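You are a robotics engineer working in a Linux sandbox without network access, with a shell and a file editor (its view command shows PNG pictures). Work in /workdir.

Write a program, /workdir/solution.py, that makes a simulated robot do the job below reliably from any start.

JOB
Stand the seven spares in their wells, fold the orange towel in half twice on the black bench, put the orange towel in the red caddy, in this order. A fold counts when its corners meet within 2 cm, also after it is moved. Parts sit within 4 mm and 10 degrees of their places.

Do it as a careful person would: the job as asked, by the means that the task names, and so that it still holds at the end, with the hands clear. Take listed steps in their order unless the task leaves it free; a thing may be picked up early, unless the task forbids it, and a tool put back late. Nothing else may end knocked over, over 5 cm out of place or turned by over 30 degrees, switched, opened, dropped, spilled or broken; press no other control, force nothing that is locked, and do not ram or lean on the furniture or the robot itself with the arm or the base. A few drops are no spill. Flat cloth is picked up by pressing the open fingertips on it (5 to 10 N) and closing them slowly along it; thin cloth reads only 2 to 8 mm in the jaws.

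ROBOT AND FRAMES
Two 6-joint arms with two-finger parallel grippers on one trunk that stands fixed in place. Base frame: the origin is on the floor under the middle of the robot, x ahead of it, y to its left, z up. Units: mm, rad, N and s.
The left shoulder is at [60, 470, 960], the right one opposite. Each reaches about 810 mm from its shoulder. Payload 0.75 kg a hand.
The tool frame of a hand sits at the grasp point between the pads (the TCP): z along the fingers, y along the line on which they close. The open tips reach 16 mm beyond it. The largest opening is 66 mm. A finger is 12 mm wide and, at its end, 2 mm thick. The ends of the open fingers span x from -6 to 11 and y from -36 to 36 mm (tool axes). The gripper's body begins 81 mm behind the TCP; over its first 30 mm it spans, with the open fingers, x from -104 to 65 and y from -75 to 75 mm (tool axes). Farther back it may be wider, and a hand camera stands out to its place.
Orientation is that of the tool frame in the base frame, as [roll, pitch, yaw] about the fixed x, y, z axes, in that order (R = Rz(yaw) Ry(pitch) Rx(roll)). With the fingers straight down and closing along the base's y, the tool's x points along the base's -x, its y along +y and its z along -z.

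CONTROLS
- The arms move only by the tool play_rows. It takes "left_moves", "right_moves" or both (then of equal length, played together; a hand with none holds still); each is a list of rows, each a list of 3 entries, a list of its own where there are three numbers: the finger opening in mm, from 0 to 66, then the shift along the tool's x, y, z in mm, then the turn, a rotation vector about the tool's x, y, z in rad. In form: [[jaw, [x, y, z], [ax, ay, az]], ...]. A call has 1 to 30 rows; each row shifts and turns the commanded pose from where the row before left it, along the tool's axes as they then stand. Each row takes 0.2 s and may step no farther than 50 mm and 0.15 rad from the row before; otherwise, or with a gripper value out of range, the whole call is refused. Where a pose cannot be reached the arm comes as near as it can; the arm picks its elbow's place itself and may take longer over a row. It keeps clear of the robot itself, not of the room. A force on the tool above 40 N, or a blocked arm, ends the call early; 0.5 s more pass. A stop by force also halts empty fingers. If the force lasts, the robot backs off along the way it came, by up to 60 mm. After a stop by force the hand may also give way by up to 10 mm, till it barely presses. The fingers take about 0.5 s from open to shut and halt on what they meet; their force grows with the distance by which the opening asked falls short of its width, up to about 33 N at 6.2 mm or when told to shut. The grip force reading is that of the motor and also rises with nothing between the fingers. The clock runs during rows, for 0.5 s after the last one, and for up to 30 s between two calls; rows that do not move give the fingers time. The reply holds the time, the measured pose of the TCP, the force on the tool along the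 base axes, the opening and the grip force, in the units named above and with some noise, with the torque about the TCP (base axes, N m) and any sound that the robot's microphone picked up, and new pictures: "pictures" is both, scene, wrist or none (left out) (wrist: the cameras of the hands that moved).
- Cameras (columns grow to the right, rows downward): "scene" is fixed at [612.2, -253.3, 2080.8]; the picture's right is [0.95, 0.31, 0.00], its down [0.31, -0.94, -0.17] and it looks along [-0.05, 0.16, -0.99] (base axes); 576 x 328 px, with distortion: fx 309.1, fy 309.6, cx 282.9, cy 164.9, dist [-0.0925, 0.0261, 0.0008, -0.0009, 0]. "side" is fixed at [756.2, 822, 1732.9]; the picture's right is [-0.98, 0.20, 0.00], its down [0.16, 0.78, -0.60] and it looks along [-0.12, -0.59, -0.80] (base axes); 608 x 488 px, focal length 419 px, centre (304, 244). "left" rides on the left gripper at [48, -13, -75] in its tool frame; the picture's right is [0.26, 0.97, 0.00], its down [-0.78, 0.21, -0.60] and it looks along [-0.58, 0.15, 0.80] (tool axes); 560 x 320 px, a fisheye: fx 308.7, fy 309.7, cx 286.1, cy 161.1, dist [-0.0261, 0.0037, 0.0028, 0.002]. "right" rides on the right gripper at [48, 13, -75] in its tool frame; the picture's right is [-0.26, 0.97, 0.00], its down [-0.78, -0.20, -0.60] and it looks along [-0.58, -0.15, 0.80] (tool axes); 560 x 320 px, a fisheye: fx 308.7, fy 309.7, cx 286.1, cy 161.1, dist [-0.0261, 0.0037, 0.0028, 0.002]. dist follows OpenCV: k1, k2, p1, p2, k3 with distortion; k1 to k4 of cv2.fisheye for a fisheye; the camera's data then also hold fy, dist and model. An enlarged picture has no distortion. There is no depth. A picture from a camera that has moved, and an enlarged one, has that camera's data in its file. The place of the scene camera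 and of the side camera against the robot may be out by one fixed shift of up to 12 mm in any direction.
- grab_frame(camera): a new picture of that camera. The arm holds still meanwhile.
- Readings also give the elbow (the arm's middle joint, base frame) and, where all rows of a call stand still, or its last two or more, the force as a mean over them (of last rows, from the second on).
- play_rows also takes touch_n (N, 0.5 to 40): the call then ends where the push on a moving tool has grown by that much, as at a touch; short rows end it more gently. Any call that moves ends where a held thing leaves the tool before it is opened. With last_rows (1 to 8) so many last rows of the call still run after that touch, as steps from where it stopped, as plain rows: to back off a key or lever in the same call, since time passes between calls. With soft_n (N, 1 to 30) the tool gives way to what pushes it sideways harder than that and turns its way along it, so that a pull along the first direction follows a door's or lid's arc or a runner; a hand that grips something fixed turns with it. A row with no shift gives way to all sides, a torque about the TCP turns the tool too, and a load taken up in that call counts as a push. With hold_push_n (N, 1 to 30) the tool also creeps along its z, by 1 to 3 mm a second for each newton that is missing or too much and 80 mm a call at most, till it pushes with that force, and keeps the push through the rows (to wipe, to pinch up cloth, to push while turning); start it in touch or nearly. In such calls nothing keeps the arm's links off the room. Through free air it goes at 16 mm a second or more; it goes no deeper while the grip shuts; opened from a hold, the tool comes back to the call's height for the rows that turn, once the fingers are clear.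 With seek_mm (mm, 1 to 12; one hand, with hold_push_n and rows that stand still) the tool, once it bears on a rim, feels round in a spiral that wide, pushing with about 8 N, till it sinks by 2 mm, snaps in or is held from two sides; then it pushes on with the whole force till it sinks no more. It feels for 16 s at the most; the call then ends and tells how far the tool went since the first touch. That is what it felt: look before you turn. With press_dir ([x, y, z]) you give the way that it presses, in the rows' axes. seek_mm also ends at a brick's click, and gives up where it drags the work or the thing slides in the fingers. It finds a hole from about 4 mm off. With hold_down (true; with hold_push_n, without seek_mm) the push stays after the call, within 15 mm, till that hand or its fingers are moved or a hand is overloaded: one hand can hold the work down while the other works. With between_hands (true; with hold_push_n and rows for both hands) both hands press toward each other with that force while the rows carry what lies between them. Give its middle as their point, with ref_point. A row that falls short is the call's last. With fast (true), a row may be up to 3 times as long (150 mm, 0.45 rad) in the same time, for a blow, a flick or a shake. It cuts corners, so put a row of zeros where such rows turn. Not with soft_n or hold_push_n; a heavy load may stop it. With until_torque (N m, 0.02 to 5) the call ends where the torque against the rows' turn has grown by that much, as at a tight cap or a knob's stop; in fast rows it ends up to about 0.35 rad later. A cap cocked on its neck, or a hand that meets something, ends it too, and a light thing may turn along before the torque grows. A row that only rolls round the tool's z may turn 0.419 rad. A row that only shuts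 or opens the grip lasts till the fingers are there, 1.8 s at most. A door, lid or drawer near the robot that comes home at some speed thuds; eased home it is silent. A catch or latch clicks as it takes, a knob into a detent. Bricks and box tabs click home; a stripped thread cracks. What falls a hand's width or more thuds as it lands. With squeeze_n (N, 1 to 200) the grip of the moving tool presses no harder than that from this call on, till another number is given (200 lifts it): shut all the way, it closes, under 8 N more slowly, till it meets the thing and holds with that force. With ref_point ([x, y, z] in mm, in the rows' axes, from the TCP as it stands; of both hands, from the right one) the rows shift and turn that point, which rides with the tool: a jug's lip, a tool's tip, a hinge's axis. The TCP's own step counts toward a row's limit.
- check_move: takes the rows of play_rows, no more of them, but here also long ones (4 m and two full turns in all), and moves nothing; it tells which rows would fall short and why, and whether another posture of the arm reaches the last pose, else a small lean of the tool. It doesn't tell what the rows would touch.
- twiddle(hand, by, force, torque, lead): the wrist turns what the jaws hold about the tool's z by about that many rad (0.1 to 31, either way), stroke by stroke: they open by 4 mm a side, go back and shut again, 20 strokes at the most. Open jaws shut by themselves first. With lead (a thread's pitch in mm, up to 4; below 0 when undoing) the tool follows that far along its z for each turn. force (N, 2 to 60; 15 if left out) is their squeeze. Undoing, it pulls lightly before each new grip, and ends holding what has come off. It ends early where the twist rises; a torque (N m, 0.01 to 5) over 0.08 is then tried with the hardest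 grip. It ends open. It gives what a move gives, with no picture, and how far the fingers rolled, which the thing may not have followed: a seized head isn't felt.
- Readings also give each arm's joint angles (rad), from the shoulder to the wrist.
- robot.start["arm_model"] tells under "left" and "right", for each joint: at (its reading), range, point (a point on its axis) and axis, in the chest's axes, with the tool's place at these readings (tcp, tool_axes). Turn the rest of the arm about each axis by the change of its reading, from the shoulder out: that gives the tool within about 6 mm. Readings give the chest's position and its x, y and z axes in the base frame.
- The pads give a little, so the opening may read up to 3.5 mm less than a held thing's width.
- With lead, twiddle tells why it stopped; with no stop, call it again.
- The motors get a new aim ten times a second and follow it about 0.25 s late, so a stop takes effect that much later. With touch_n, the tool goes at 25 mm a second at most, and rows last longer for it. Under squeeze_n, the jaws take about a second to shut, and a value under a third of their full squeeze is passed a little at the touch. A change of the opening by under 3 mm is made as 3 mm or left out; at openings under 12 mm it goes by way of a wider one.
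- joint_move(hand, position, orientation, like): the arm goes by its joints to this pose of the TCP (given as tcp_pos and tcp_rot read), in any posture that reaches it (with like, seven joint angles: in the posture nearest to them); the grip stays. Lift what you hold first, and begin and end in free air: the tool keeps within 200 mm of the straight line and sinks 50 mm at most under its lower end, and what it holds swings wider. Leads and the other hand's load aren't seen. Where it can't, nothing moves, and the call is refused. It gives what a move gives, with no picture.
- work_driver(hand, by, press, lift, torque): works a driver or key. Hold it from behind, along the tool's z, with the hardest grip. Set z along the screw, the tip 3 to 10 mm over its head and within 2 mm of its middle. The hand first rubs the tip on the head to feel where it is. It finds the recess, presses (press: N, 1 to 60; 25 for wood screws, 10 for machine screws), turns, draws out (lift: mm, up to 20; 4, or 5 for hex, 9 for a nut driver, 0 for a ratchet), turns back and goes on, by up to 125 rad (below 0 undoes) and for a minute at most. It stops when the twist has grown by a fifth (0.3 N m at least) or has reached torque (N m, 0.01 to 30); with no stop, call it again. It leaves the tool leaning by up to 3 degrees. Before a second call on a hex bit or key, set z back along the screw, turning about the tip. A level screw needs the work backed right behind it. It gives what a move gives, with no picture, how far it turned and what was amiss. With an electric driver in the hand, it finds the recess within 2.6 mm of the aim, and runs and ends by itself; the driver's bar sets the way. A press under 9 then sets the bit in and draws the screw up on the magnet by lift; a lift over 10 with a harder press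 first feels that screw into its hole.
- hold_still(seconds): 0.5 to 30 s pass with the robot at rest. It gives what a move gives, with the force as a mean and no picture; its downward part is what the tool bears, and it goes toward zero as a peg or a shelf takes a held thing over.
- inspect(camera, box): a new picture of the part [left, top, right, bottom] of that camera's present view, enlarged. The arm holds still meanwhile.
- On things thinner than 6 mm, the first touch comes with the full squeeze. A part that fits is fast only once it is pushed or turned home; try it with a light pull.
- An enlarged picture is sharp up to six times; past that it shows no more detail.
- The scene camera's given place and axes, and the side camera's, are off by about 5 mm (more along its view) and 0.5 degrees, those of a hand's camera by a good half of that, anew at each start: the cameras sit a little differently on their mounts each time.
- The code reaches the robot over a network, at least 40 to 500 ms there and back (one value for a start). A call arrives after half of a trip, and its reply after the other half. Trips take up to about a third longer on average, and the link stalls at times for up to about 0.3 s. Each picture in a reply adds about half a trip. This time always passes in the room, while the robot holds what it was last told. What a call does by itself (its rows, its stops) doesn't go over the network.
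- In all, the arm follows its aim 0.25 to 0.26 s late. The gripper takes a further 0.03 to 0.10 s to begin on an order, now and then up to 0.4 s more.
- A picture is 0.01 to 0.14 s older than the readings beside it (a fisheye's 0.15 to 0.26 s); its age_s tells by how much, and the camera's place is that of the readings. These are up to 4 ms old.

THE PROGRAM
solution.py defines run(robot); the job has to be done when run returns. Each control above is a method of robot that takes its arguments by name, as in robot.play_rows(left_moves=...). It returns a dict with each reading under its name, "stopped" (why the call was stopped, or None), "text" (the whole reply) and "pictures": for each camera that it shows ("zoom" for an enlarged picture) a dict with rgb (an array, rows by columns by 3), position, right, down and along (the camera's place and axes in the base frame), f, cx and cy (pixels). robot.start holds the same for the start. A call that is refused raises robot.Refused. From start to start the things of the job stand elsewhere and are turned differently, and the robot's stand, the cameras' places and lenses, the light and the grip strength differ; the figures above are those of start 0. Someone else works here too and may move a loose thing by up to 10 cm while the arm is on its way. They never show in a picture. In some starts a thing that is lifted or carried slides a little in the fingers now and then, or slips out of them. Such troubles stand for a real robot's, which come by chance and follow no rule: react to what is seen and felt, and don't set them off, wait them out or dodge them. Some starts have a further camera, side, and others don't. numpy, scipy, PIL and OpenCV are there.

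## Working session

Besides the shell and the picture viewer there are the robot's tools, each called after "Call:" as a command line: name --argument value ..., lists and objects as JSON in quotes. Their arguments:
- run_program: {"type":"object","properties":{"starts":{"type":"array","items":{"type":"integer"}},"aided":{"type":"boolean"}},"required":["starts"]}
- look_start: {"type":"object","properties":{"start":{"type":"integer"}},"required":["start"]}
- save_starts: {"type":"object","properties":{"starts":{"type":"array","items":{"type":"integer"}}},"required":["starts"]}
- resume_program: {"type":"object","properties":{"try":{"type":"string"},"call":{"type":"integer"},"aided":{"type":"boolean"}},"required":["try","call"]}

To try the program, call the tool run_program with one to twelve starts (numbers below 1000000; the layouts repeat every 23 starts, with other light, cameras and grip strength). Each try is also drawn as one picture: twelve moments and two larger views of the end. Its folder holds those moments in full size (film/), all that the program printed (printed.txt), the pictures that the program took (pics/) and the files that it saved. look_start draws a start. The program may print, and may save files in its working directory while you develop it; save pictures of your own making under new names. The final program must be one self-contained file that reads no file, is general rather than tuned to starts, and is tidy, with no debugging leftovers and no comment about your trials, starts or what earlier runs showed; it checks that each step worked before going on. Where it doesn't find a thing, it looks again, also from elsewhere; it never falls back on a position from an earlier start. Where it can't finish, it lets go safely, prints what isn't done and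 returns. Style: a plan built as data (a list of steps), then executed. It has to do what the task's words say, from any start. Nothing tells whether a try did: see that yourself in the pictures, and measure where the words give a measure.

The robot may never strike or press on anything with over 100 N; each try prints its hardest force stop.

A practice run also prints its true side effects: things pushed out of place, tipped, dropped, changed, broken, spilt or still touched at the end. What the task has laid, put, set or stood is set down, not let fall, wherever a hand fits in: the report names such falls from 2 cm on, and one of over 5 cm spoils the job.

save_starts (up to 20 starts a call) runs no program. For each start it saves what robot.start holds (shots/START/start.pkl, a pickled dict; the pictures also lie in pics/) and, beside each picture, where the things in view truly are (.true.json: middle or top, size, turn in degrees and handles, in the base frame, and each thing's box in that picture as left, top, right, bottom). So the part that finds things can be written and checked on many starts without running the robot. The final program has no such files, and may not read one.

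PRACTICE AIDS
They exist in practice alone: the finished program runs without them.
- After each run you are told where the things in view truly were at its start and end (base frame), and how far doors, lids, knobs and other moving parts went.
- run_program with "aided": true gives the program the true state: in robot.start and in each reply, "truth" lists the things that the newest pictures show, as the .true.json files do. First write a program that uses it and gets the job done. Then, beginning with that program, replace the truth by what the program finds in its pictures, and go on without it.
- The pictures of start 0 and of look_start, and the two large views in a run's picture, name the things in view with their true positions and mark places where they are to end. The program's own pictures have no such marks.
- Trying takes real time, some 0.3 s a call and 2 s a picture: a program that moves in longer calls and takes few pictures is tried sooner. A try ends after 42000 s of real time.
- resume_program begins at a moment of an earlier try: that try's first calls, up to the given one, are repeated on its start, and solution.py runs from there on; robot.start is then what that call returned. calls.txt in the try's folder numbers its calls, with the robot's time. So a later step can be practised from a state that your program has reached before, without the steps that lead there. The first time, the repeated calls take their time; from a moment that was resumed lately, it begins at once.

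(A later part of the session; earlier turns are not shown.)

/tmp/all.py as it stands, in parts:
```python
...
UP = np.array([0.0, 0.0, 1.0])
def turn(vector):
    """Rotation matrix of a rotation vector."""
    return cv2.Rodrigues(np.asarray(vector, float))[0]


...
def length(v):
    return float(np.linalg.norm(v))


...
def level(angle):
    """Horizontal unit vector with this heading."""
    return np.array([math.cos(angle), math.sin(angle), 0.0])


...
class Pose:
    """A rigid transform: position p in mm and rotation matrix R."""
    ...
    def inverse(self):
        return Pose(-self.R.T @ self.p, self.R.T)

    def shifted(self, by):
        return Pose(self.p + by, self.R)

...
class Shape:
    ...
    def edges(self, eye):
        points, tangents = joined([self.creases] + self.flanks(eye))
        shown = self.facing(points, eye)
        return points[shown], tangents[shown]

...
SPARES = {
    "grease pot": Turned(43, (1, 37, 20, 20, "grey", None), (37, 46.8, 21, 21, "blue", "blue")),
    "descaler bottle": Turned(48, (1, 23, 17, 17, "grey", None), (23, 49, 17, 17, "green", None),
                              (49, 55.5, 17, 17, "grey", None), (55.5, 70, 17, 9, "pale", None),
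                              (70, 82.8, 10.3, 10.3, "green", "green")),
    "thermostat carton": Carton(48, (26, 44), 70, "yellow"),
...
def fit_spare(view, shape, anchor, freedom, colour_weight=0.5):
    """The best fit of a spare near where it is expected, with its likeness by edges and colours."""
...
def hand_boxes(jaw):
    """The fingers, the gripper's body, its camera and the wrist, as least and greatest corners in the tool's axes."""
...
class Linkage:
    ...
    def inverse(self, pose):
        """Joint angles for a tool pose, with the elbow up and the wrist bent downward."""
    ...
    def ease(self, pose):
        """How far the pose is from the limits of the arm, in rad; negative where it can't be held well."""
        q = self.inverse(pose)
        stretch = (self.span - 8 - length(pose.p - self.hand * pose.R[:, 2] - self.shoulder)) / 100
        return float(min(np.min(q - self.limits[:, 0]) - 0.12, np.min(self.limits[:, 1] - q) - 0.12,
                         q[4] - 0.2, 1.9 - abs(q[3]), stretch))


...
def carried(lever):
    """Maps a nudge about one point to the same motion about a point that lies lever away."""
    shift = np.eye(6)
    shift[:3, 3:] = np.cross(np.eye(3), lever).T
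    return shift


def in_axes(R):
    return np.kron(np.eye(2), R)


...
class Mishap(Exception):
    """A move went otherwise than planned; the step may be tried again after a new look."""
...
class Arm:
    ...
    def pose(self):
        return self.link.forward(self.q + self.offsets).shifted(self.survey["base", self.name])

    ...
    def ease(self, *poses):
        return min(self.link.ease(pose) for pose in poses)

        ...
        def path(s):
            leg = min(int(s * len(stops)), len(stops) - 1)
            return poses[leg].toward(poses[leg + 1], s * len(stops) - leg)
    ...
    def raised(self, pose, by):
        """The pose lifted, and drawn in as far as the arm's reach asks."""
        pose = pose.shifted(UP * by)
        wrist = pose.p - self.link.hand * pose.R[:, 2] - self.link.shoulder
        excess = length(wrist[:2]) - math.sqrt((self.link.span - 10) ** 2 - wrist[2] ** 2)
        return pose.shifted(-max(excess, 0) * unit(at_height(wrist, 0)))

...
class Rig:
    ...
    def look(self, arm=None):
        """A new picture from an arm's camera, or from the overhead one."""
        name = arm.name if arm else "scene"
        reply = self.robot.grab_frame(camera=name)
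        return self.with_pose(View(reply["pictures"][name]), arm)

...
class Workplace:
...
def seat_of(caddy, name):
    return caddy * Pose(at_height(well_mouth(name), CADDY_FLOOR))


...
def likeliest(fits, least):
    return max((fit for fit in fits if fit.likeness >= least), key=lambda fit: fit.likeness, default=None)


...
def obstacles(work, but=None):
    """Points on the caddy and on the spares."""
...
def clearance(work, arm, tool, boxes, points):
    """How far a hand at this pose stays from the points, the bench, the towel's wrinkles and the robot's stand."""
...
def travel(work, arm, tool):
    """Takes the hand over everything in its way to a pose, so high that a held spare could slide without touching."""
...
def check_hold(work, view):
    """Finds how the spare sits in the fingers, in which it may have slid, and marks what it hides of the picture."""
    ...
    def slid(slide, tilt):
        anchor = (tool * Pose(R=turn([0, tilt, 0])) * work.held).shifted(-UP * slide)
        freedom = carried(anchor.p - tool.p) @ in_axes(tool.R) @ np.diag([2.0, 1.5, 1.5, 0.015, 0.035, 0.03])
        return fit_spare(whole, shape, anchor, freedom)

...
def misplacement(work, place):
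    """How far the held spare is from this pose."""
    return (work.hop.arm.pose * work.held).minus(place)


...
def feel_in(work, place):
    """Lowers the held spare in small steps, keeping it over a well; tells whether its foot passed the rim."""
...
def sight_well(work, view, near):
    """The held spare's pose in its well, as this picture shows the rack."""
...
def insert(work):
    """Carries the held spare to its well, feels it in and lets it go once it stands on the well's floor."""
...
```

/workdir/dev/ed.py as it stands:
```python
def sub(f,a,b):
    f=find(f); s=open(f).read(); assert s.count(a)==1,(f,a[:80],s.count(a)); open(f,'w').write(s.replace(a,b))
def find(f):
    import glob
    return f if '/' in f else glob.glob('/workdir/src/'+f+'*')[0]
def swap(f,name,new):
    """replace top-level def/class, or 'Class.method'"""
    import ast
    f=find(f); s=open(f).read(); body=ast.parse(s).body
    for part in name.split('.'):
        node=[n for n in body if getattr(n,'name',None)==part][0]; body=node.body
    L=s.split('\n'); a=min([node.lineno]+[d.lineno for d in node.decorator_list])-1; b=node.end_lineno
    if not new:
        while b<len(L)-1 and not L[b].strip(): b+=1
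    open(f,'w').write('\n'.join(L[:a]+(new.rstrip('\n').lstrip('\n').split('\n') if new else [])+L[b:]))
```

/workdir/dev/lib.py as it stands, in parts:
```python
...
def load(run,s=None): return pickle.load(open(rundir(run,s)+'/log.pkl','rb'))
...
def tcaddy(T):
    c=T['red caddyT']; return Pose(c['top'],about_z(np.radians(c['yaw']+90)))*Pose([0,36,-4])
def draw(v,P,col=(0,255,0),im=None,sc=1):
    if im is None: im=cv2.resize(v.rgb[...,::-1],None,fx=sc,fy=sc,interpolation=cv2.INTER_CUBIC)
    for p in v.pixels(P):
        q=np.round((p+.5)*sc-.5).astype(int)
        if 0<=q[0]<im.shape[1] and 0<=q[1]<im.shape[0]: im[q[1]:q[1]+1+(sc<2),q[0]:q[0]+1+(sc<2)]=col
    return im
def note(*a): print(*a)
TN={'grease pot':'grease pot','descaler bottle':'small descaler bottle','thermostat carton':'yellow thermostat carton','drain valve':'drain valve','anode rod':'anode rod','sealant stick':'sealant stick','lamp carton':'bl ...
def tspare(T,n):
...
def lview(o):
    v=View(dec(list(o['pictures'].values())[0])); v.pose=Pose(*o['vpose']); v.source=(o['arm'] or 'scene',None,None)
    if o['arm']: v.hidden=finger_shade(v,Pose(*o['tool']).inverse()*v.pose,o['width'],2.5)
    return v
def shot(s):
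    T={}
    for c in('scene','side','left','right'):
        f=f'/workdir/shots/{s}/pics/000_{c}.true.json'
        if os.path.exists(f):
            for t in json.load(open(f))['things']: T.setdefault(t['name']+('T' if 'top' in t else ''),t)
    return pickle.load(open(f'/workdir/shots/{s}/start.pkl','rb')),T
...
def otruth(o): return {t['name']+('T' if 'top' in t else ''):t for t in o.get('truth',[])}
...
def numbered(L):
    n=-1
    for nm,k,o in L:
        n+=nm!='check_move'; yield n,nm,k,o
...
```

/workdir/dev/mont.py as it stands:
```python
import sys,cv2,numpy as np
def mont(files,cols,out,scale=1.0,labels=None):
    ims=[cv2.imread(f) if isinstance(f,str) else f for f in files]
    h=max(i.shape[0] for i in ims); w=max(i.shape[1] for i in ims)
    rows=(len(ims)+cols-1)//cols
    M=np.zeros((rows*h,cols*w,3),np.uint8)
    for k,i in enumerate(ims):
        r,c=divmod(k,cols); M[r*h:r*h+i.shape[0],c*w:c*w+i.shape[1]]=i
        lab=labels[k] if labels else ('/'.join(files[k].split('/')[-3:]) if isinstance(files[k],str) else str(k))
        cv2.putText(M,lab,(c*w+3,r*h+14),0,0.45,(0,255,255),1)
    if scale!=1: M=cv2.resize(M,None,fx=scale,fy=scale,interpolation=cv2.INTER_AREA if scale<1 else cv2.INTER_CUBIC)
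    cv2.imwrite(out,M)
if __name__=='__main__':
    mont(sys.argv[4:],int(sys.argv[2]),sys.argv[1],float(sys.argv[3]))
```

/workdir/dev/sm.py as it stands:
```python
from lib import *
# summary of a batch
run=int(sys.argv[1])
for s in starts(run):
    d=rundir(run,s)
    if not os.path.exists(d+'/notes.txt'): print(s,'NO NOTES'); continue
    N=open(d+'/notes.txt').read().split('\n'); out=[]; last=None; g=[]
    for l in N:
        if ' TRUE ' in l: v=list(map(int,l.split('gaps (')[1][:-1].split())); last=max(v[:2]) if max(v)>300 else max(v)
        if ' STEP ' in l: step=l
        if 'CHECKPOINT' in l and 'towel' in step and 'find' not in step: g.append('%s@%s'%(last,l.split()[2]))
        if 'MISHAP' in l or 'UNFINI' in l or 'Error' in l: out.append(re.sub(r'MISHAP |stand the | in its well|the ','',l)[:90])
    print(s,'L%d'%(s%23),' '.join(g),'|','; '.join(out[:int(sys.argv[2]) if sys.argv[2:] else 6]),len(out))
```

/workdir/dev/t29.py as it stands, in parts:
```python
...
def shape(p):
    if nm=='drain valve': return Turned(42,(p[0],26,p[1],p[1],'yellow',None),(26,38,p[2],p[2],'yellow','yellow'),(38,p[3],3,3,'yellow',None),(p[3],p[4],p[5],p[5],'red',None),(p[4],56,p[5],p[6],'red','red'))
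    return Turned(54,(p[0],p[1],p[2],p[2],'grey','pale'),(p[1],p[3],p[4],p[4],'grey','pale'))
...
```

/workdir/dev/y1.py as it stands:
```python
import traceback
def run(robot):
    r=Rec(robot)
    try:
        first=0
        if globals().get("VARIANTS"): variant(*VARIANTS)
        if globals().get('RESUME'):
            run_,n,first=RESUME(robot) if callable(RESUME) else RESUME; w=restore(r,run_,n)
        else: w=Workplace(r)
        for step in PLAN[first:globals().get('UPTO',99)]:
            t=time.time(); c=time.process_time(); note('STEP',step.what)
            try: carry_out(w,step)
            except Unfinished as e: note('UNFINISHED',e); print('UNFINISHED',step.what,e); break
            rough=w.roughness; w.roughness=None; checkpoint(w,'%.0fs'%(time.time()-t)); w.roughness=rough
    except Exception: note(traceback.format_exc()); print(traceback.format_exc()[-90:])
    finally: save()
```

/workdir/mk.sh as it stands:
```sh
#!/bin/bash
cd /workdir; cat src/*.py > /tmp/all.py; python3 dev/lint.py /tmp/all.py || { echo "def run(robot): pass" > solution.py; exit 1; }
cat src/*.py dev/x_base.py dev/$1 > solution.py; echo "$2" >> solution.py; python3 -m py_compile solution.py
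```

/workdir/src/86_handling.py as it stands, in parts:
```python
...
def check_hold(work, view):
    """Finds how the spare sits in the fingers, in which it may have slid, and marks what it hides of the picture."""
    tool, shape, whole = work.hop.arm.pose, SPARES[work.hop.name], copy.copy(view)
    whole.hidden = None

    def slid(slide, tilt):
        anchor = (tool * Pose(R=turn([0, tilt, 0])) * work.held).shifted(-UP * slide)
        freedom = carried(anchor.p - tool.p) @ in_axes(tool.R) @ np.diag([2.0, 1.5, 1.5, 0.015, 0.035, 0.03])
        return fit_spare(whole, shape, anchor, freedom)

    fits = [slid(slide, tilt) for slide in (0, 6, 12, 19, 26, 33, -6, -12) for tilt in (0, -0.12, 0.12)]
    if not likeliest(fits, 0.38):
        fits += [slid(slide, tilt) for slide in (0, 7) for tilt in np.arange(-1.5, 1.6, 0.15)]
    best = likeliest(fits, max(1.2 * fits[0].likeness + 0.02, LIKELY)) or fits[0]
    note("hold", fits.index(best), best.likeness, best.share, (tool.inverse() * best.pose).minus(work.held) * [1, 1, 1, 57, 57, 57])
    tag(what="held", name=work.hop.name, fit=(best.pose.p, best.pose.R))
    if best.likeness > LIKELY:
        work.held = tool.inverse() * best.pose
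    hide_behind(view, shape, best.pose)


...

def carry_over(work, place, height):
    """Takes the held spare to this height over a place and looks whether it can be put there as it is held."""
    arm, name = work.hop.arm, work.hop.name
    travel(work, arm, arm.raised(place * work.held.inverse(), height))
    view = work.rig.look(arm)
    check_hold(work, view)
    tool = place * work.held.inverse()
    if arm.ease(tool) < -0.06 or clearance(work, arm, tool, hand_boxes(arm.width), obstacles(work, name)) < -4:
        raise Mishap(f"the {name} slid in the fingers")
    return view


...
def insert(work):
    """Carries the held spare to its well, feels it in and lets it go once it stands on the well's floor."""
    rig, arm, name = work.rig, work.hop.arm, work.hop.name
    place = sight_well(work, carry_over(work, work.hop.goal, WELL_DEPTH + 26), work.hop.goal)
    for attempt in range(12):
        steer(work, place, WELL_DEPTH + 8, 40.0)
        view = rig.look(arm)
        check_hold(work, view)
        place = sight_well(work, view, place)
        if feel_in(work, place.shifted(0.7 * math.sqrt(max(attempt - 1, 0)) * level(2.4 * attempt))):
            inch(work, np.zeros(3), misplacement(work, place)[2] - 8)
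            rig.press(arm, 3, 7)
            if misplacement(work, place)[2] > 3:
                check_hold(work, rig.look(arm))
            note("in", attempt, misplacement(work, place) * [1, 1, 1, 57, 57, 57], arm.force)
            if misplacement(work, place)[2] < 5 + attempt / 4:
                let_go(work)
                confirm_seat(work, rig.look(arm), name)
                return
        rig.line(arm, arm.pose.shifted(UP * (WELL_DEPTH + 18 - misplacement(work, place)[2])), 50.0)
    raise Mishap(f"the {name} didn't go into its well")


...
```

```bash
cd /workdir/dev && python3 sm.py 78; sed -n '/STEP stand the thermostat/,/STEP stand the drain/p' ../runs/078_start219/notes.txt | sed 's/  */ /g' | grep -vE "inch|towel" | cut -c1-170 | head -70
```

```text
201 L17 11@530 15@552 16@572 14@595 14@597 |  0
213 L6 5@548 10@570 10@572 12@595 12@597 |  0
214 L7 4@554 7@576 7@578 11@601 11@603 |  0
215 L8 3@548 13@570 13@572 12@595 12@597 |  0
216 L9 4@543 8@565 8@567 7@591 7@593 |  0
217 L10 4@634 6@656 6@658 8@681 8@683 | [57] grease pot grease pot isn't where it was seen 1
218 L11 10@532 15@554 9@565 19@588 19@590 |  0
219 L12 5@772 9@794 9@796 11@820 11@822 | [361] thermostat carton thermostat carton didn't go into its well 1
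220 L13 3@544 11@566 10@577 9@600 9@602 |  0
221 L14 12@539 18@561 16@572 17@595 17@597 |  0
222 L15 5@602 13@624 13@626 14@649 14@651 | [97] grease pot right hand lost its hold 1
223 L16 6@577 10@599 10@601 8@625 8@627 | [66] grease pot left hand lost its hold; [266] drain valve left hand lost its hold 2
[184] STEP stand the thermostat carton in its well
[192] HOP thermostat carton left 1.12 [596.4 445.2 735.6][ 0.3 -0.1 21.4] [426.6 1.2 741.1][ 0. 0. -49.4] [ 0. 0. 48.][180. 10. 180.]
[194] sight thermostat carton (0.54 1.00 [ 5. 0.8 -1.4 -0.5 -0.6 0.6])
[197] sight thermostat carton (0.71 0.83 [-0.6 -0.1 -0.4 -0. -0.2 -0.1])
[199] at [-0.7 0.3 -3.2 0. 0.4 -0.2]
[200] shut 42.90 12.20 [-2.6 0.6 -4.1 0.1 0.6 0.2]
[202] hold 0 0.60 1.00 [-0.4 -0.1 -0.2 0.2 0. 0.9]
[206] hold 0 0.69 1.00 [ 2. -0.2 4.3 -0.1 2. 0.1]
[207] steer 6 [-1.4 0.5 3.3 0.2 0.1 -0.1] [ 2.8 -3.9 -1.2]
[208] down [ 0.6 -2.2 -2.6 -0.6 -0.5 -0.1] [ 1.8 -2. -0. ]
[213] sight thermostat carton (0.74 1.00 [-0.7 0. -1.1 0.4 0.6 0.1])
[220] HOP thermostat carton right 3.71 [423.8 0.5 737.4][ 0.1 -0.3 131.2] [ 495.7 -310.7 741.1][ 0. 0. -6.5] [ 0. 0. 48.][180. 20. 180.]
[222] sight thermostat carton (0.63 1.00 [ 0.4 -0.4 1. -0.4 -0.3 -0.4])
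[227] at [-0.1 -1.2 -3.2 -0.3 0. 0. ]
[228] shut 42.90 12.50 [ 1.3 0.1 3.6 0.1 -0.2 -0.1]
[230] hold 0 0.65 1.00 [-0.5 1. -2.7 -1.1 0.4 1.1]
[234] hold 0 0.78 1.00 [ 0.1 0.3 -0.2 -0.4 0.4 -0.1]
[234] well 0.74 0.08 0.61 [-0.2 -0.7 -0.1]
[235] steer 29.00 [ 0.5 -0.3 28.4 -0. 0.1 -0.2] [0.9 0.4 0.8]
[236] hold 0 0.79 1.00 [ 0. 0.1 -0. -0.2 0. -0.2]
[236] well 0.71 0.09 0.61 [-0.3 -0.4 0.1]
[245] steer 29.00 [ 1.7 0.4 30.8 0.3 -0.4 0.3] [0.1 0.4 0.9]
[246] hold 4 0.42 1.00 [-1.1 -0.9 5.7 -0.6 -5.4 -0.6]
[246] well 0.75 0.09 0.69 [-0.4 -0.6 0.1]
[256] steer 29.00 [ 0.6 1. 29.4 -0. -0.2 0. ] [-3.6 -1.4 -0. ]
[257] hold 0 0.42 1.00 [ 0.1 0.2 -0.4 -0.4 -0.1 -0.5]
[257] well 0.75 0.09 0.64 [-0.3 -0.6 0. ]
[271] steer 29.00 [ 1.5 0.4 27.9 0.3 -0.1 -0.1] [-3.2 -1.8 0.3]
[272] hold 0 0.44 1.00 [-1.4 0.2 0.5 -0.3 -1.1 -0.1]
[272] well 0.76 0.09 0.63 [-0.1 -0.8 -0. ]
[282] steer 29.00 [ 0.9 0.8 28.7 -0.2 0. 0.3] [-3.2 -1.5 -0.1]
[283] hold 0 0.44 1.00 [-0.3 0.2 -0. -0.3 -0.2 -0.1]
[283] well 0.78 0.09 0.53 [-0.1 -0.5 0. ]
[292] steer 29.00 [ 3.2 1. 32. 0.2 -0.6 0.2] [0.8 0.2 1. ]
[293] hold 0 0.44 1.00 [-0.5 0.2 0.2 -0.3 -0.4 -0.1]
[293] well 0.78 0.09 0.66 [ 0.1 -0.8 0.2]
[302] steer 29.00 [ 0.4 -0.6 29.7 -0.2 0. 0.4] [-3.1 -1.4 0.3]
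[303] hold 0 0.45 1.00 [-0.4 0.2 0.3 -0.2 -0.2 -0.3]
[303] well 0.75 0.09 0.55 [ 0.1 -0.6 0.1]
[313] steer 29.00 [ 3.3 -0.9 30.9 -0. -0.5 -0.3] [ 0.1 -0. 0.9]
[314] hold 0 0.45 1.00 [-0.1 0.1 0.1 -0.1 -0. -0.3]
[314] well 0.76 0.09 0.50 [ 0.1 -0.5 0.1]
[319] steer 29.00 [-0.4 -2.2 29.7 -0.2 0.2 -0.3] [-2.4 -1.8 0.5]
[320] hold 0 0.45 1.00 [ 0.1 -0.3 -0.2 0.1 0.1 -0.5]
[320] well 0.72 0.11 0.43 [ 0.1 -0.4 0.1]
[331] steer 29.00 [ 2. 0.2 30.6 -0. -0.3 0.1] [0.5 0.3 0.8]
[332] hold 0 0.44 1.00 [ 0.6 0. -0.5 -0.1 0.3 -0.2]
[332] well 0.78 0.09 0.51 [ 0. -0.5 0.1]
[346] steer 29.00 [ 0.3 0.1 29.2 0.1 0.1 0.1] [-3.4 -1.4 0.2]
[347] hold 0 0.47 1.00 [ 0.6 0.1 -0.3 -0.1 0.4 -0. ]
[347] well 0.75 0.10 0.53 [ 0.2 -0.6 -0.1]
[352] steer 29.00 [ 2.4 1.2 33.1 0. -0.4 0.5] [0.1 0.2 0.7]
[353] hold 0 0.45 1.00 [ 0.8 0. -0.6 -0.1 0.4 0.1]
[353] well 0.78 0.09 0.56 [ 0.2 -0.6 0.1]
[361] MISHAP stand the thermostat carton in its well the thermostat carton didn't go into its well
[365] hold 0 0.39 1.00 [-0.7 -0.3 0.1 0.1 -0.6 -0.5]
[366] steer 6 [ 2.1 2.2 9.1 0.7 -0.5 -0. ] [ 0.8 -0.9 5.9]
[367] down [ 1.3 1.4 8.9 0.4 -0.3 -0. ] [ 1.1 -0.2 5. ]
[372] sight thermostat carton (0.38 1.00 [ 6.8 1.5 5.5 -69. 58.8 12.7])
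[381] HOP thermostat carton right 17.73 [ 401.7 -163.4 751.7][-165.6 89.7 -108. ] [ 402.6 -102.8 741.1][ 0. 0. 90.] [-7.5 0. 50.7][180. 70. 180.]
[383] sight thermostat carton (0.68 1.00 [ 0.8 -0.6 0.4 0.1 -0. -0.1])
[386] sight thermostat carton (0.74 0.83 [-0.2 0.1 0.8 0. -0.1 -0.1])
[387] at [-0.2 -1.2 2. -0.1 -0.3 -0.1]
[388] shut 42.90 11.90 [-0.8 -2.4 -1.2 -0.2 -0.2 -0.3]
[390] hold 0 0.69 0.76 [ 0.2 0.7 1.9 -0.2 -0.1 0.5]
[394] hold 0 0.68 0.76 [ 0.3 -0. 0.1 -0. 0.3 0.1]
[395] steer 6 [-1. -0.6 6.1 0. 0.3 0.2] [-1.8 -0.7 1.3]
[396] down [-0.1 0.5 -0.9 0.5 0.1 0.2] [-2.6 -1.2 2.7]
[401] sight thermostat carton (0.64 1.00 [-0.4 -1.2 -0.6 -0.2 -0.2 1.2])
[408] HOP thermostat carton right 1.51 [ 401.7 -103.3 739.2][ 0.2 -0.2 91.9] [ 495.7 -310.7 741.1][ 0. 0. -6.5] [ 0. 0. 48.][180. 0. 180.]
```

```bash
cd /workdir/dev && grep -E "^\[(23[5-9]|24[0-9]|25[0-6])\]" ../runs/078_start219/notes.txt | sed 's/  */ /g' | cut -c1-150; cat sh3.py | head -30; python3 sh3.py 78:219:236:258 "right" 560
```

```text
[235] steer 29.00 [ 0.5 -0.3 28.4 -0. 0.1 -0.2] [0.9 0.4 0.8]
[236] hold 0 0.79 1.00 [ 0. 0.1 -0. -0.2 0. -0.2]
[236] well 0.71 0.09 0.61 [-0.3 -0.4 0.1]
[236] inch [ 0.2 -0.6 28.1] [0.9 0.4 0.8]
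[237] inch [-0.8 -0.9 25.6] [-1. 0.3 0.9]
[238] inch [-0.7 -0.5 23.1] [ 0.2 -0.2 1.1]
[239] inch [ 0.6 2.6 21.1] [-0.6 0.3 2. ]
[240] inch [ 0.6 2. 21.2] [1.4 0.4 4. ]
[241] inch [ 0.2 1.2 21.7] [0.1 1.3 1.8]
[242] inch [-0.2 0.1 21.7] [0.5 0.3 2.9]
[243] inch [ 0. 0. 21.5] [-1.7 0.3 6. ]
[245] steer 29.00 [ 1.7 0.4 30.8 0.3 -0.4 0.3] [0.1 0.4 0.9]
[246] hold 4 0.42 1.00 [-1.1 -0.9 5.7 -0.6 -5.4 -0.6]
[246] well 0.75 0.09 0.69 [-0.4 -0.6 0.1]
[246] inch [ 4.4 -0.9 25.8] [0.1 0.4 0.9]
[247] inch [ 0.7 -1.2 22.8] [0.3 0.5 0. ]
[248] inch [ 0.7 -1.2 22.8] [-0.1 -0.4 0.1]
[249] inch [-0.5 0.5 21.6] [-0.6 -0.5 0. ]
[250] inch [ 0.7 -0.2 21.2] [-0.2 0.8 0.7]
[251] inch [ 0.3 -1.3 17.9] [-1.1 1.1 0.9]
[252] inch [ 1.9 -1. 16.9] [1.2 0. 3. ]
[253] inch [ 2.2 -0.9 16.6] [-0.6 -1. 3.9]
[254] inch [ 3. -0.9 16.2] [-2.9 -0.8 10.8]
[256] steer 29.00 [ 0.6 1. 29.4 -0. -0.2 0. ] [-3.6 -1.4 -0. ]
"""sh3.py run:start:a:b ... [cams]  : 'show' pictures of several runs"""
from lib import *
ims=[];lab=[]
args=[a for a in sys.argv[1:] if ':' in a]; opt=[a for a in sys.argv[1:] if ':' not in a]
W=int(opt[1]) if opt[1:] else 400
for a in args:
    run,s,lo,hi=a.split(':'); L=load(run,s)
    for n,nm,k,o in numbered(L):
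        if int(lo)<=n<=int(hi) and o['pictures'] and nm!='start' and (o.get('what')=='show' if not opt or opt[0]=='show' else k.get('camera') in opt[0]):
            im=dec(list(o['pictures'].values())[0])['rgb'][...,::-1]; f=min(W/im.shape[1],W*.7/im.shape[0]); ims.append(cv2.resize(im,None,fx=f,fy=f,interpolation=cv2.INTER_AREA)); lab.append(f"{run}/{s} {n} {k.get('camera')}")
print(len(ims)); mont(ims[:30],1600//W,'/workdir/view/a.png',labels=lab)
3
```

View /workdir/view/a.png

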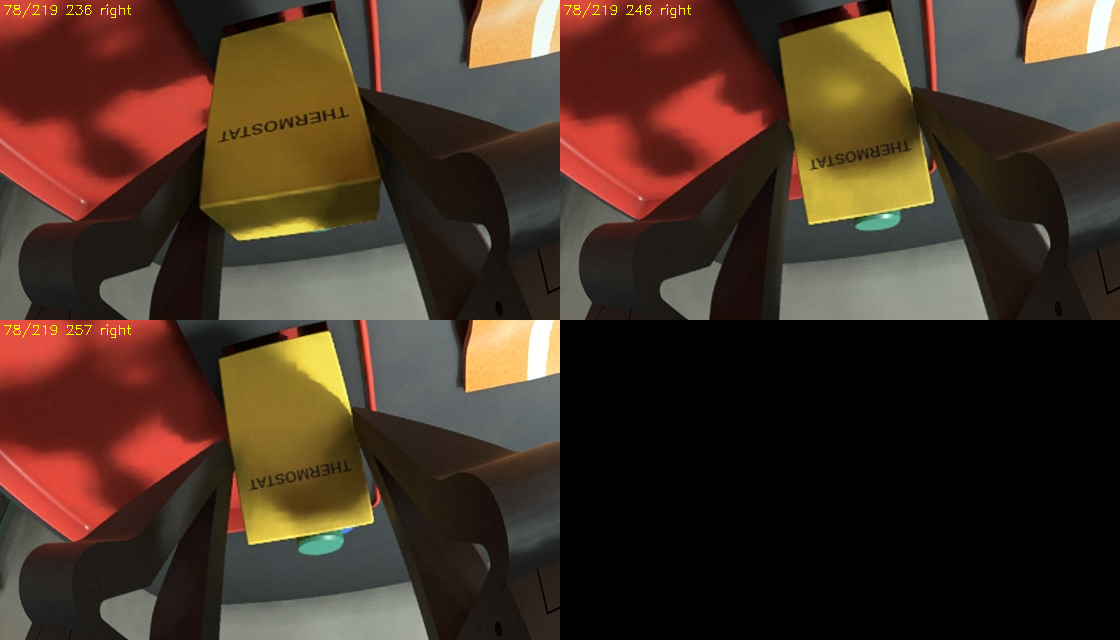

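```bash
cd /workdir/dev && cat > t91.py <<'EOF'
import glob,re,numpy as np,collections
D=collections.defaultdict(list); F=collections.defaultdict(list)
for f in glob.glob('/workdir/runs/*/notes.txt'):
    if int(f.split('/')[3][:3])<60: continue
    n=None
    for l in open(f):
        m=re.search(r'HOP (.*?) (left|right)',l)
        if m: n=m[1]
        m=re.search(r'\] hold (\d+) ([\d.]+)',l)
        if m: D[n].append(float(m[2]))
        m=re.search(r'\] in (\d+) ',l)
        if m: F[n].append(int(m[1]))
for n,v in D.items(): print(n,len(v),np.percentile(v,[0.5,2,5,25,50,90]).round(2),np.bincount(F[n]) if F[n] else '')
EOF
python3 t91.py; sed -n 110,148p ../src/35_spares.py; sed -n 1,40p ../src/30_caddy.py
```

```text
grease pot 276 [0.42 0.45 0.49 0.56 0.61 0.68] [53  1]
descaler bottle 271 [0.3  0.33 0.37 0.44 0.49 0.6 ] [54]
thermostat carton 309 [0.36 0.38 0.43 0.61 0.69 0.79] [44  7  1  1  0  0  0  1]
drain valve 257 [0.34 0.38 0.42 0.53 0.61 0.69] [50  1]
anode rod 253 [0.27 0.3  0.37 0.46 0.51 0.6 ] [48  2]
sealant stick 245 [0.27 0.33 0.36 0.51 0.56 0.62] [47  1]
lamp carton 293 [0.15 0.24 0.31 0.55 0.65 0.74] [33  9  2  5  0  2]
        self.half, self.height, self.grip_height = np.array(sides) / 2, height, grip_height
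        self.radius = length(self.half)
        foot = np.column_stack([CORNER_SIGNS * self.half, np.zeros(4)])
        top = foot + UP * height
        self.creases = joined([line_edge(a, b, 3.0) for i in range(4)
                               for a, b in ((foot[i - 1], foot[i]), (top[i - 1], top[i]), (foot[i], top[i]))])
        faces = [(foot[i - 1], foot[i] - foot[i - 1], UP * height) for i in range(4)]
        faces += [(top[2], top[3] - top[2], top[1] - top[2]), (foot[2], foot[1] - foot[2], foot[3] - foot[2])]
        grid = np.array(list(itertools.product((0.12, 0.37, 0.63, 0.88), repeat=2)))
        self.spots = joined([(corner + grid @ [a, b], np.tile(np.cross(a, b) / 16, (16, 1)),
                              np.full(16, COLOURS.index(colour))) for corner, a, b in faces])
        self.stances = {"standing": [Pose()], "upside down": [],
                        "lying": [self.lying(0, self.half[0]), self.lying(math.pi / 2, self.half[1])][:len(set(sides))]}

    def period(self, stance):
        return math.pi / 2 if stance == "standing" and self.half[0] == self.half[1] else math.pi

    def inside(self, points):
        return np.all(np.abs(points - UP * self.height / 2) < np.append(self.half, self.height / 2) - 0.05, axis=-1)

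    def flanks(self, eye):
        return []


SPARES = {
    "grease pot": Turned(43, (1, 37, 20, 20, "grey", None), (37, 46.8, 21, 21, "blue", "blue")),
    "descaler bottle": Turned(48, (1, 23, 17, 17, "grey", None), (23, 49, 17, 17, "green", None),
                              (49, 55.5, 17, 17, "grey", None), (55.5, 70, 17, 9, "pale", None),
                              (70, 82.8, 10.3, 10.3, "green", "green")),
    "thermostat carton": Carton(48, (26, 44), 70, "yellow"),
    "drain valve": Turned(42, (1, 26, 14, 14, "yellow", None), (26, 38, 14.8, 14.8, "yellow", "yellow"),
                          (38, 47.5, 3, 3, "yellow", None), (47.5, 53.5, 15, 15, "red", None),
                          (53.5, 56, 15, 13.1, "red", "red"), clearness=0.75),
    "anode rod": Turned(54, (1, 83.2, 11, 11, "grey", "pale"), (83.2, 95.5, 3, 3, "grey", "pale"), clearness=0.85),
    "sealant stick": Turned(46, (1, 52, 13, 13, "red", None), (52, 71, 12.5, 12.5, "grey", "grey")),
    "lamp carton": Carton(42, (22, 22), 55, "blue"),
}


# ---------------------------------------------------------------- the caddy
# Its axes: origin on the bench under its middle, x along the row of wells toward the widest, y toward that row.

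CADDY_HALF = np.array([170.0, 150.0])
CADDY_FLOOR, RACK_TOP, CADDY_RIM, RIM_RADIUS = 4.0, 25.0, 30.0, 1.25
RACK_EDGE, WELL_ROW, WELL_DEPTH = 75.0, 110.5, RACK_TOP - CADDY_FLOOR
WELLS = {  # place along the row, then the half width or the half sides
    "lamp carton": (-141.0, (12.0, 12.0)),
    "sealant stick": (-97.0, (14.0,)),
    "anode rod": (-54.0, (12.0,)),
    "drain valve": (-9.0, (15.0,)),
    "thermostat carton": (38.0, (14.0, 23.0)),
    "descaler bottle": (85.0, (18.0,)),
    "grease pot": (138.0, (22.0,)),
}
CORNER_SIGNS = np.array([[1, 1], [-1, 1], [-1, -1], [1, -1]], float)


def well_mouth(name):
    return np.array([WELLS[name][0], WELL_ROW, RACK_TOP])


def well_edges(name, step=3.5):
    mouth, half = well_mouth(name), WELLS[name][1]
    if len(half) == 1:
        return ring_edge(mouth, half[0], step)
    corners = mouth + np.column_stack([CORNER_SIGNS * half, np.zeros(4)])
    return joined([line_edge(corners[i - 1], corners[i], step) for i in range(4)])


def caddy_edges(eye):
    """The wells' mouths, the rack's edge and the outline of the rim."""
    edges = [well_edges(name) for name in WELLS]
    edges.append(line_edge([-158, RACK_EDGE, RACK_TOP], [158, RACK_EDGE, RACK_TOP], 8))
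    corners = np.column_stack([CORNER_SIGNS * (CADDY_HALF - RIM_RADIUS), np.full(4, CADDY_RIM - RIM_RADIUS)])
    for i in range(4):
        a, b = corners[i - 1], corners[i]
        points, tangents = line_edge(a + 14 * unit(b - a), b - 14 * unit(b - a), 8)
        outward = np.cross(tangents[0], UP)
        aside = unit(np.cross(tangents, eye - points)) * RIM_RADIUS
```

```bash
cd /workdir && cat > /tmp/e.py <<'EOF'
import sys; sys.path.insert(0,'/workdir/dev')
from ed import *
sub('86','    if not likeliest(fits, 0.38):','    if not likeliest(fits, 0.38 if shape.round else 0.55):')
swap('86','carry_over','''
def check_load(work, place):
    """Looks whether the spare can be put on a place as it is now held, and returns the picture."""
    arm, name, view = work.hop.arm, work.hop.name, work.rig.look(work.hop.arm)
    check_hold(work, view)
    tool = place * work.held.inverse()
    if arm.ease(tool) < -0.06 or clearance(work, arm, tool, hand_boxes(arm.width), obstacles(work, name)) < -4:
        raise Mishap(f"the {name} slid in the fingers")
    return view


def carry_over(work, place, height):
    """Takes the held spare to this height over a place and returns a picture of it there."""
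    travel(work, work.hop.arm, work.hop.arm.raised(place * work.held.inverse(), height))
    return check_load(work, place)
''')
sub('86','''        view = rig.look(arm)
        check_hold(work, view)
        place = sight_well(work, view, place)
        if feel_in(work, place.shifted(0.7 * math.sqrt(max(attempt - 1, 0)) * level(2.4 * attempt))):
''','''        place = sight_well(work, check_load(work, place), place)
        upright = length(misplacement(work, place)[3:]) < 0.07 + 0.01 * attempt
        if upright and feel_in(work, place.shifted(0.7 * math.sqrt(max(attempt - 1, 0)) * level(2.4 * attempt))):
''')
EOF
python3 /tmp/e.py; cd dev; cat > t92.py <<'EOF'
from lib import *
import types
def tag(**k): pass
L=load(78,219); O={n:o for n,nm,k,o in numbered(L)}
o=O[236]; held=Pose(*o['tool']).inverse()*Pose(*o['fit'])
for n in (246,257,272,283,365):
    o=O[n]; w=types.SimpleNamespace(held=held,hop=types.SimpleNamespace(name='thermostat carton',arm=types.SimpleNamespace(pose=Pose(*o['tool']))))
    check_hold(w,lview(o)); held=w.held
EOF
python3 t92.py
```

```text
hold 55 0.4232283151517109 1.0 [-0.75 -0.8   6.87 -0.15 -1.41 -0.69]Traceback (most recent call last):
  File "/workdir/dev/t92.py", line 8, in <module>
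    check_hold(w,lview(o)); held=w.held
    ~~~~~~~~~~^^^^^^^^^^^^
  File "/workdir/src/86_handling.py", line 78, in check_hold
    tag(what="held", name=work.hop.name, fit=(best.pose.p, best.pose.R))
    ^^^
NameError: name 'tag' is not defined
```

```bash
cd /workdir/dev; cat > t92.py <<'EOF'
import lib
from lib import *
import types
lib.tag=lambda **k:0
L=load(78,219); O={n:o for n,nm,k,o in numbered(L)}
o=O[236]; held=Pose(*o['tool']).inverse()*Pose(*o['fit']); print(held.p,Pose(*o['fit'])(UP*35))
for n in (236,246,257,272,283,365):
    o=O[n]; t=otruth(o).get('yellow thermostat carton'); print(n,{k:t[k] for k in t if k not in('name','box')} if t else None, Pose(*o['tool']).p)
sh=SPARES['thermostat carton']; ims=[]
for n in (246,257,365):
    o=O[n]; tool=Pose(*o['tool']); v=lview(o); v.hidden=None; R=[]
    for tilt in np.arange(-1.2,1.21,0.15):
      for dx in (-12,-6,0,6,12):
        for dz in (-12,-6,0,6,12):
          a=tool*Pose([dx,0,dz],turn([0,tilt,0]))*held
          f=fit_spare(v,sh,a,carried(a.p-tool.p)@in_axes(tool.R)@np.diag([2,1.5,1.5,.015,.035,.03])); R.append((f.likeness,tilt,dx,dz,f))
    R.sort(key=lambda r:-r[0]); print(n,[np.round(r[:4],2) for r in R[:6]])
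    f=R[0][4]; ims.append(draw(v,f.pose(sh.edges(f.pose.inverse()(v.pose.p))[0])))
mont(ims,3,'/workdir/view/a.png')
EOF
python3 t92.py
```

```text
[16.57  1.57 45.88] [ 495.74 -311.76  804.34]
236 {'centre': [494.0, -310.0, 804.0], 'size': [44.0, 26.0, 70.0], 'yaw': 83.0, 'tilt': 0, 'foot_top_z': [769.0, 839.0]} [ 495.07 -311.5   818.14]
246 {'centre': [509.0, -311.0, 796.0], 'size': [44.0, 26.0, 70.0], 'yaw': 84.0, 'tilt': 28, 'foot_top_z': [759.0, 833.0]} [ 495.75 -310.74  820.7 ]
257 {'centre': [508.0, -310.0, 798.0], 'size': [44.0, 26.0, 70.0], 'yaw': 83.0, 'tilt': 34, 'foot_top_z': [761.0, 835.0]} [ 497.04 -308.9   824.08]
272 {'centre': [510.0, -311.0, 796.0], 'size': [44.0, 26.0, 70.0], 'yaw': 82.0, 'tilt': 31, 'foot_top_z': [759.0, 834.0]} [ 498.46 -309.94  821.95]
283 {'centre': [508.0, -311.0, 798.0], 'size': [44.0, 26.0, 70.0], 'yaw': 83.0, 'tilt': 31, 'foot_top_z': [760.0, 835.0]} [ 497.56 -309.15  823.06]
365 {'centre': [405.0, -157.0, 795.0], 'size': [44.0, 26.0, 70.0], 'yaw': 129.0, 'tilt': 31, 'foot_top_z': [757.0, 832.0]} [ 396.52 -164.93  819.02]
246 [array([  0.58,   0.45, -12.  ,  12.  ]), array([  0.56,   0.3 , -12.  ,  12.  ]), array([  0.52,  -1.2 , -12.  ,   6.  ]), array([ 0.51,  0.45, -6.  , 12.  ]), array([  0.51,   0.6 , -12.  ,  12.  ]), array([ 0.48,  0.45, -6.  ,  6.  ])]
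257 [array([  0.57,   0.45, -12.  ,  12.  ]), array([  0.54,   0.3 , -12.  ,  12.  ]), array([ 0.52,  0.45, -6.  , 12.  ]), array([  0.49,   0.15, -12.  ,  12.  ]), array([ 0.45,  0.15, -6.  , 12.  ]), array([  0.44,   0.45, -12.  ,   6.  ])]
365 [array([  0.46,   0.3 , -12.  ,  12.  ]), array([  0.44,   0.45, -12.  ,  12.  ]), array([ 0.4 ,  0.15, -6.  , 12.  ]), array([  0.39,  -1.2 , -12.  ,   6.  ]), array([  0.38,   0.15, -12.  ,  12.  ]), array([ 0.38,  0.3 , -6.  , 12.  ])]
```

View /workdir/view/a.png

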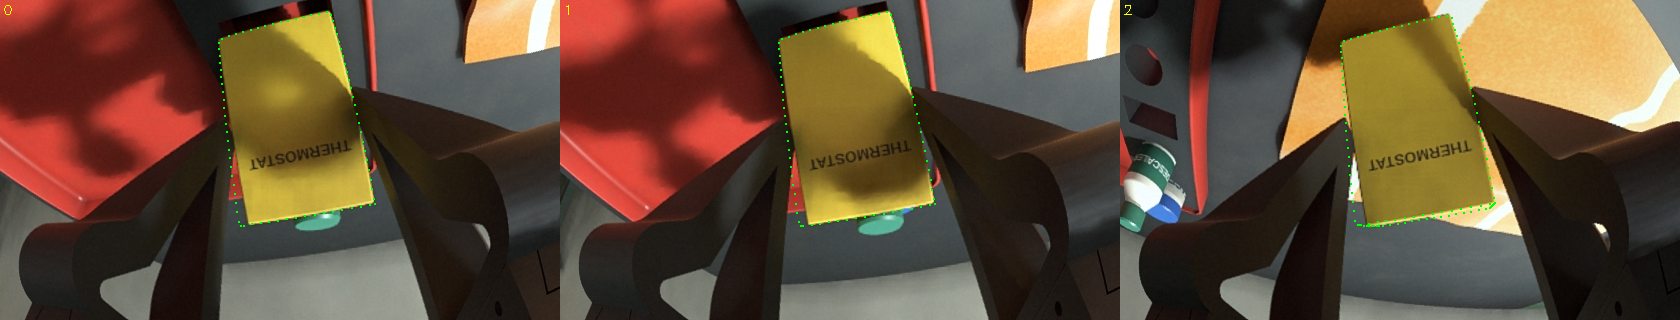

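```bash
cd /workdir && cat > /tmp/e.py <<'EOF'
import sys; sys.path.insert(0,'/workdir/dev')
from ed import *
sub('86','''    def slid(slide, tilt):
        anchor = (tool * Pose(R=turn([0, tilt, 0])) * work.held).shifted(-UP * slide)
''','''    def slid(slide, tilt, pivot=Pose()):
        anchor = (tool * pivot * Pose(R=turn([0, tilt, 0])) * pivot.inverse() * work.held).shifted(-UP * slide)
''')
sub('86','''        fits += [slid(slide, tilt) for slide in (0, 7) for tilt in np.arange(-1.5, 1.6, 0.15)]
''','''        fits += [slid(slide, tilt) for slide in (0, 7) for tilt in np.arange(-1.5, 1.6, 0.15)]
        fits += [slid(slide, tilt, Pose(work.held.p)) for slide in (0, 7) for tilt in np.arange(-0.6, 0.65, 0.1)]
''')
EOF
python3 /tmp/e.py; cd dev; cat > t92.py <<'EOF'
import lib,time
from lib import *
import types
lib.tag=lambda **k:0
L=load(78,219); O={n:o for n,nm,k,o in numbered(L)}
o=O[236]; held=Pose(*o['tool']).inverse()*Pose(*o['fit'])
for n in (246,257,272,283,365):
    o=O[n]; w=types.SimpleNamespace(held=held,hop=types.SimpleNamespace(name='thermostat carton',arm=types.SimpleNamespace(pose=Pose(*o['tool']))))
    t=time.time(); check_hold(w,lview(o)); held=w.held; p=Pose(*o['tool'])*held; print('   ',time.time()-t,p(UP*35),np.degrees(np.arccos(p.R[2,2])),otruth(o)['yellow thermostat carton']['centre'],otruth(o)['yellow thermostat carton']['tilt'])
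EOF
python3 t92.py
```

```text
hold 90 0.7817278104688414 1.0 [ 4.53 -0.54  4.62  0.51 30.1  -1.41]
    0.8127062320709229 [ 511.59 -312.7   796.33] 29.920166443138175 [509.0, -311.0, 796.0] 28
hold 0 0.7969468824526182 1.0 [ 0.1  -0.   -0.28 -0.11  0.09 -0.09]
    0.20792031288146973 [ 510.24 -311.13  798.48] 35.63455906859341 [508.0, -310.0, 798.0] 34
hold 0 0.7537298931759667 1.0 [-1.59  0.12  1.02 -0.11 -1.72  0.28]
    0.21198344230651855 [ 512.46 -312.52  796.34] 34.09908597423515 [510.0, -311.0, 796.0] 31
hold 0 0.7507579583464983 1.0 [-0.46  0.2   0.22 -0.24 -0.9   0.3 ]
    0.21181893348693848 [ 511.1  -311.98  797.42] 34.241540796729424 [508.0, -311.0, 798.0] 31
hold 0 0.7219331143213302 1.0 [ 0.09 -0.51  0.42  0.1  -0.5  -0.88]
    0.22060298919677734 [ 408.29 -157.53  793.29] 33.27606866018087 [405.0, -157.0, 795.0] 31
```

```bash
cd /workdir/dev; cat > t93.py <<'EOF'
from lib import *
ims=[];lab=[]
for s in (21,44,136,159,1056,1148,1079):
    st,T=shot(s); b=T['black benchT']; c=np.array(T['orange towel']['corners'])[:,:2]
    sh=np.array([[60,470],[60,-470]])
    print(s,'bench',b['top'],b['yaw'],'caddy',T['red caddyT']['top'][:2],'towel r L',np.linalg.norm(c-sh[0],axis=1).round(),'R',np.linalg.norm(c-sh[1],axis=1).round())
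    print('    spares rL',[int(length(np.array(T[TN[n]]['centre'][:2])-sh[0])) for n in SPARES],'rR',[int(length(np.array(T[TN[n]]['centre'][:2])-sh[1])) for n in SPARES],'wells rR',[int(length(seat_of(tcaddy(T),n).p[:2]-sh[1])) for n in SPARES][::3],'rL',[int(length(seat_of(tcaddy(T),n).p[:2]-sh[0])) for n in SPARES][::3])
    ims.append(st['pictures']['scene']['rgb'][...,::-1].copy()); lab.append(str(s))
ims.append(cv2.imread(sorted(glob.glob('/workdir/runs/077_start204/pics/*scene.png'))[0])); lab.append('204')
mont(ims,3,'/workdir/view/a.png',labels=lab)
EOF
python3 t93.py
```

```text
21 bench [518.0, -836.0, 741.0] -138.0 caddy [134.0, -1003.0] towel r L [1234. 1438. 1267. 1038.] R [324. 569. 636. 437.]
    spares rL [1369, 1170, 1258, 1094, 1005, 1295, 1077] rR [724, 789, 667, 573, 487, 749, 488] wells rR [603, 463, 341] rL [1502, 1379, 1273]
44 bench [370.0, -971.0, 746.0] -138.0 caddy [-14.0, -1137.0] towel r L [1359. 1545. 1327. 1113.] R [419. 623. 555. 319.]
    spares rL [1425, 1187, 1310, 1149, 1069, 1335, 1147] rR [655, 641, 573, 443, 344, 644, 374] wells rR [683, 563, 467] rL [1616, 1502, 1405]
136 bench [370.0, -971.0, 748.0] -138.0 caddy [-14.0, -1137.0] towel r L [1359. 1545. 1327. 1113.] R [419. 623. 555. 319.]
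    spares rL [1425, 1187, 1310, 1149, 1069, 1335, 1147] rR [655, 641, 573, 443, 344, 644, 374] wells rR [683, 563, 467] rL [1616, 1502, 1405]
159 bench [370.0, -971.0, 749.0] -138.0 caddy [-14.0, -1137.0] towel r L [1359. 1545. 1327. 1113.] R [419. 623. 555. 319.]
    spares rL [1425, 1187, 1310, 1149, 1069, 1335, 1147] rR [655, 641, 573, 443, 344, 644, 374] wells rR [683, 563, 467] rL [1616, 1502, 1405]
1056 bench [370.0, -971.0, 744.0] -138.0 caddy [-14.0, -1137.0] towel r L [1359. 1545. 1327. 1113.] R [419. 623. 555. 319.]
    spares rL [1425, 1187, 1310, 1149, 1069, 1335, 1147] rR [655, 641, 573, 443, 344, 644, 374] wells rR [683, 563, 467] rL [1616, 1502, 1405]
1148 bench [370.0, -971.0, 744.0] -138.0 caddy [-14.0, -1137.0] towel r L [1359. 1545. 1327. 1113.] R [419. 623. 555. 319.]
    spares rL [1425, 1187, 1310, 1149, 1069, 1335, 1147] rR [655, 641, 573, 443, 344, 644, 374] wells rR [683, 563, 467] rL [1616, 1502, 1405]
1079 bench [325.0, 953.0, 750.0] -3.0 caddy [714.0, 799.0] towel r L [470. 621. 453. 211.] R [1225. 1463. 1393. 1150.]
    spares rL [556, 490, 459, 310, 207, 520, 260] rR [1496, 1373, 1398, 1242, 1141, 1453, 1200] wells rR [1505, 1365, 1241] rL [700, 603, 537]
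```

View /workdir/view/a.png

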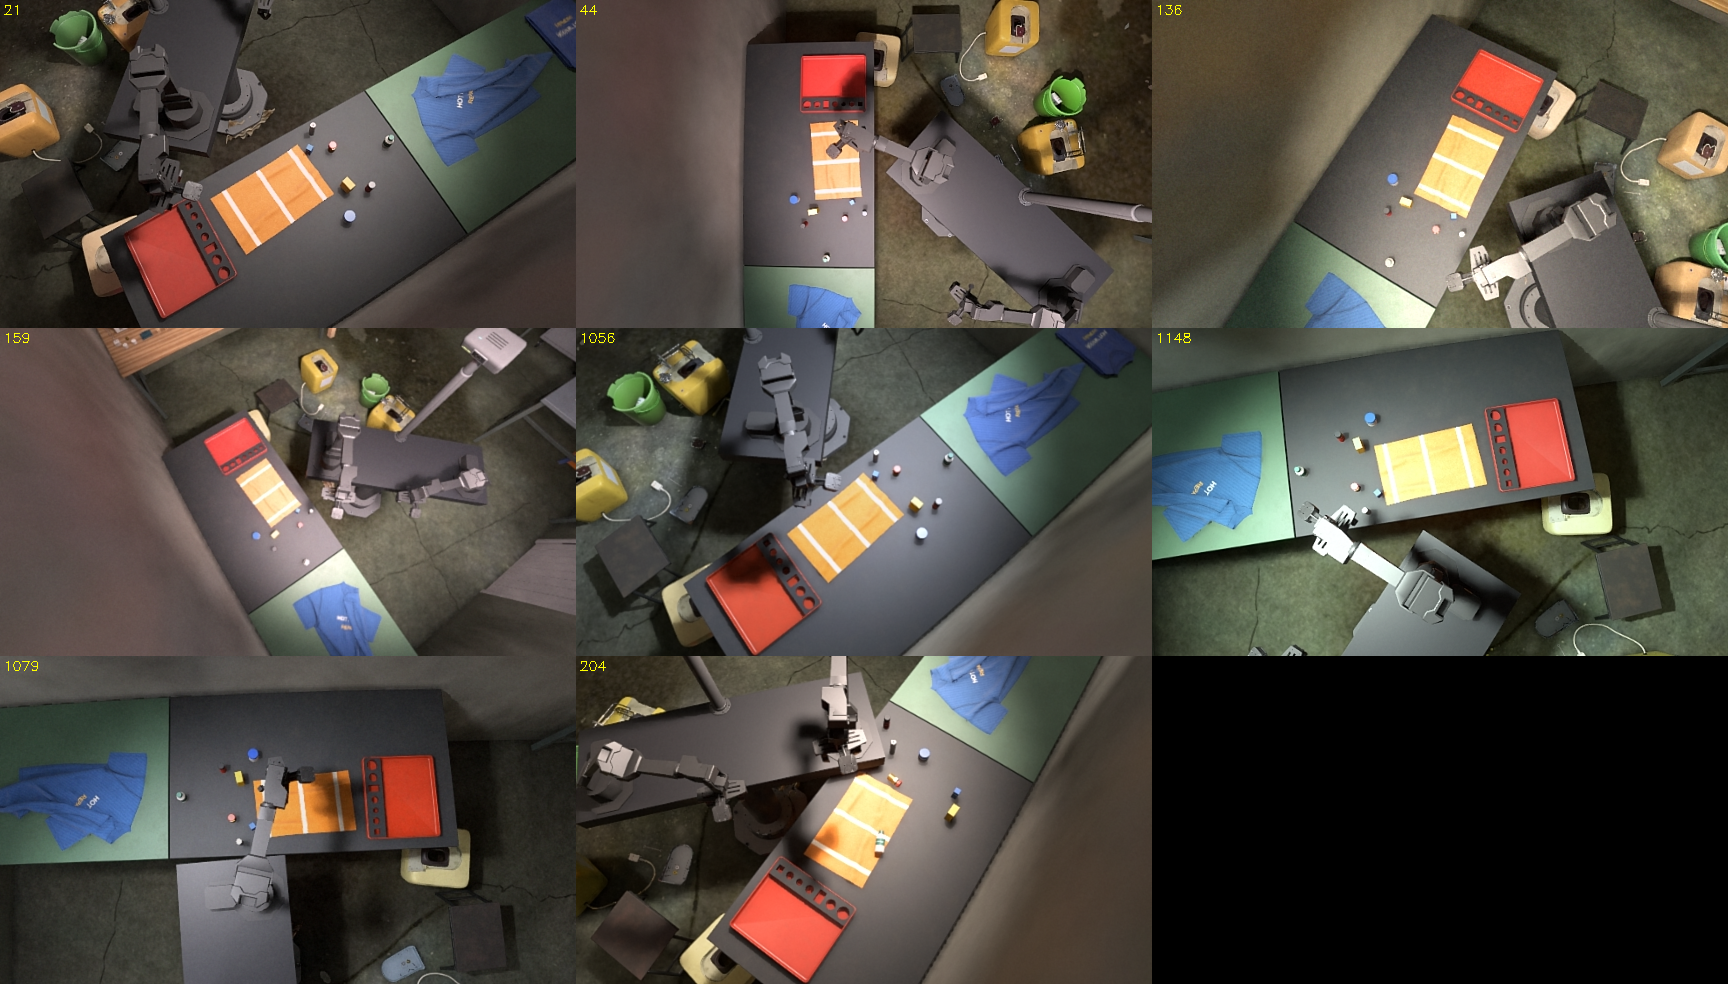

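```bash
cd /workdir && ./mk.sh y1.py "TRIES=8"
```

```text
(no output)
```

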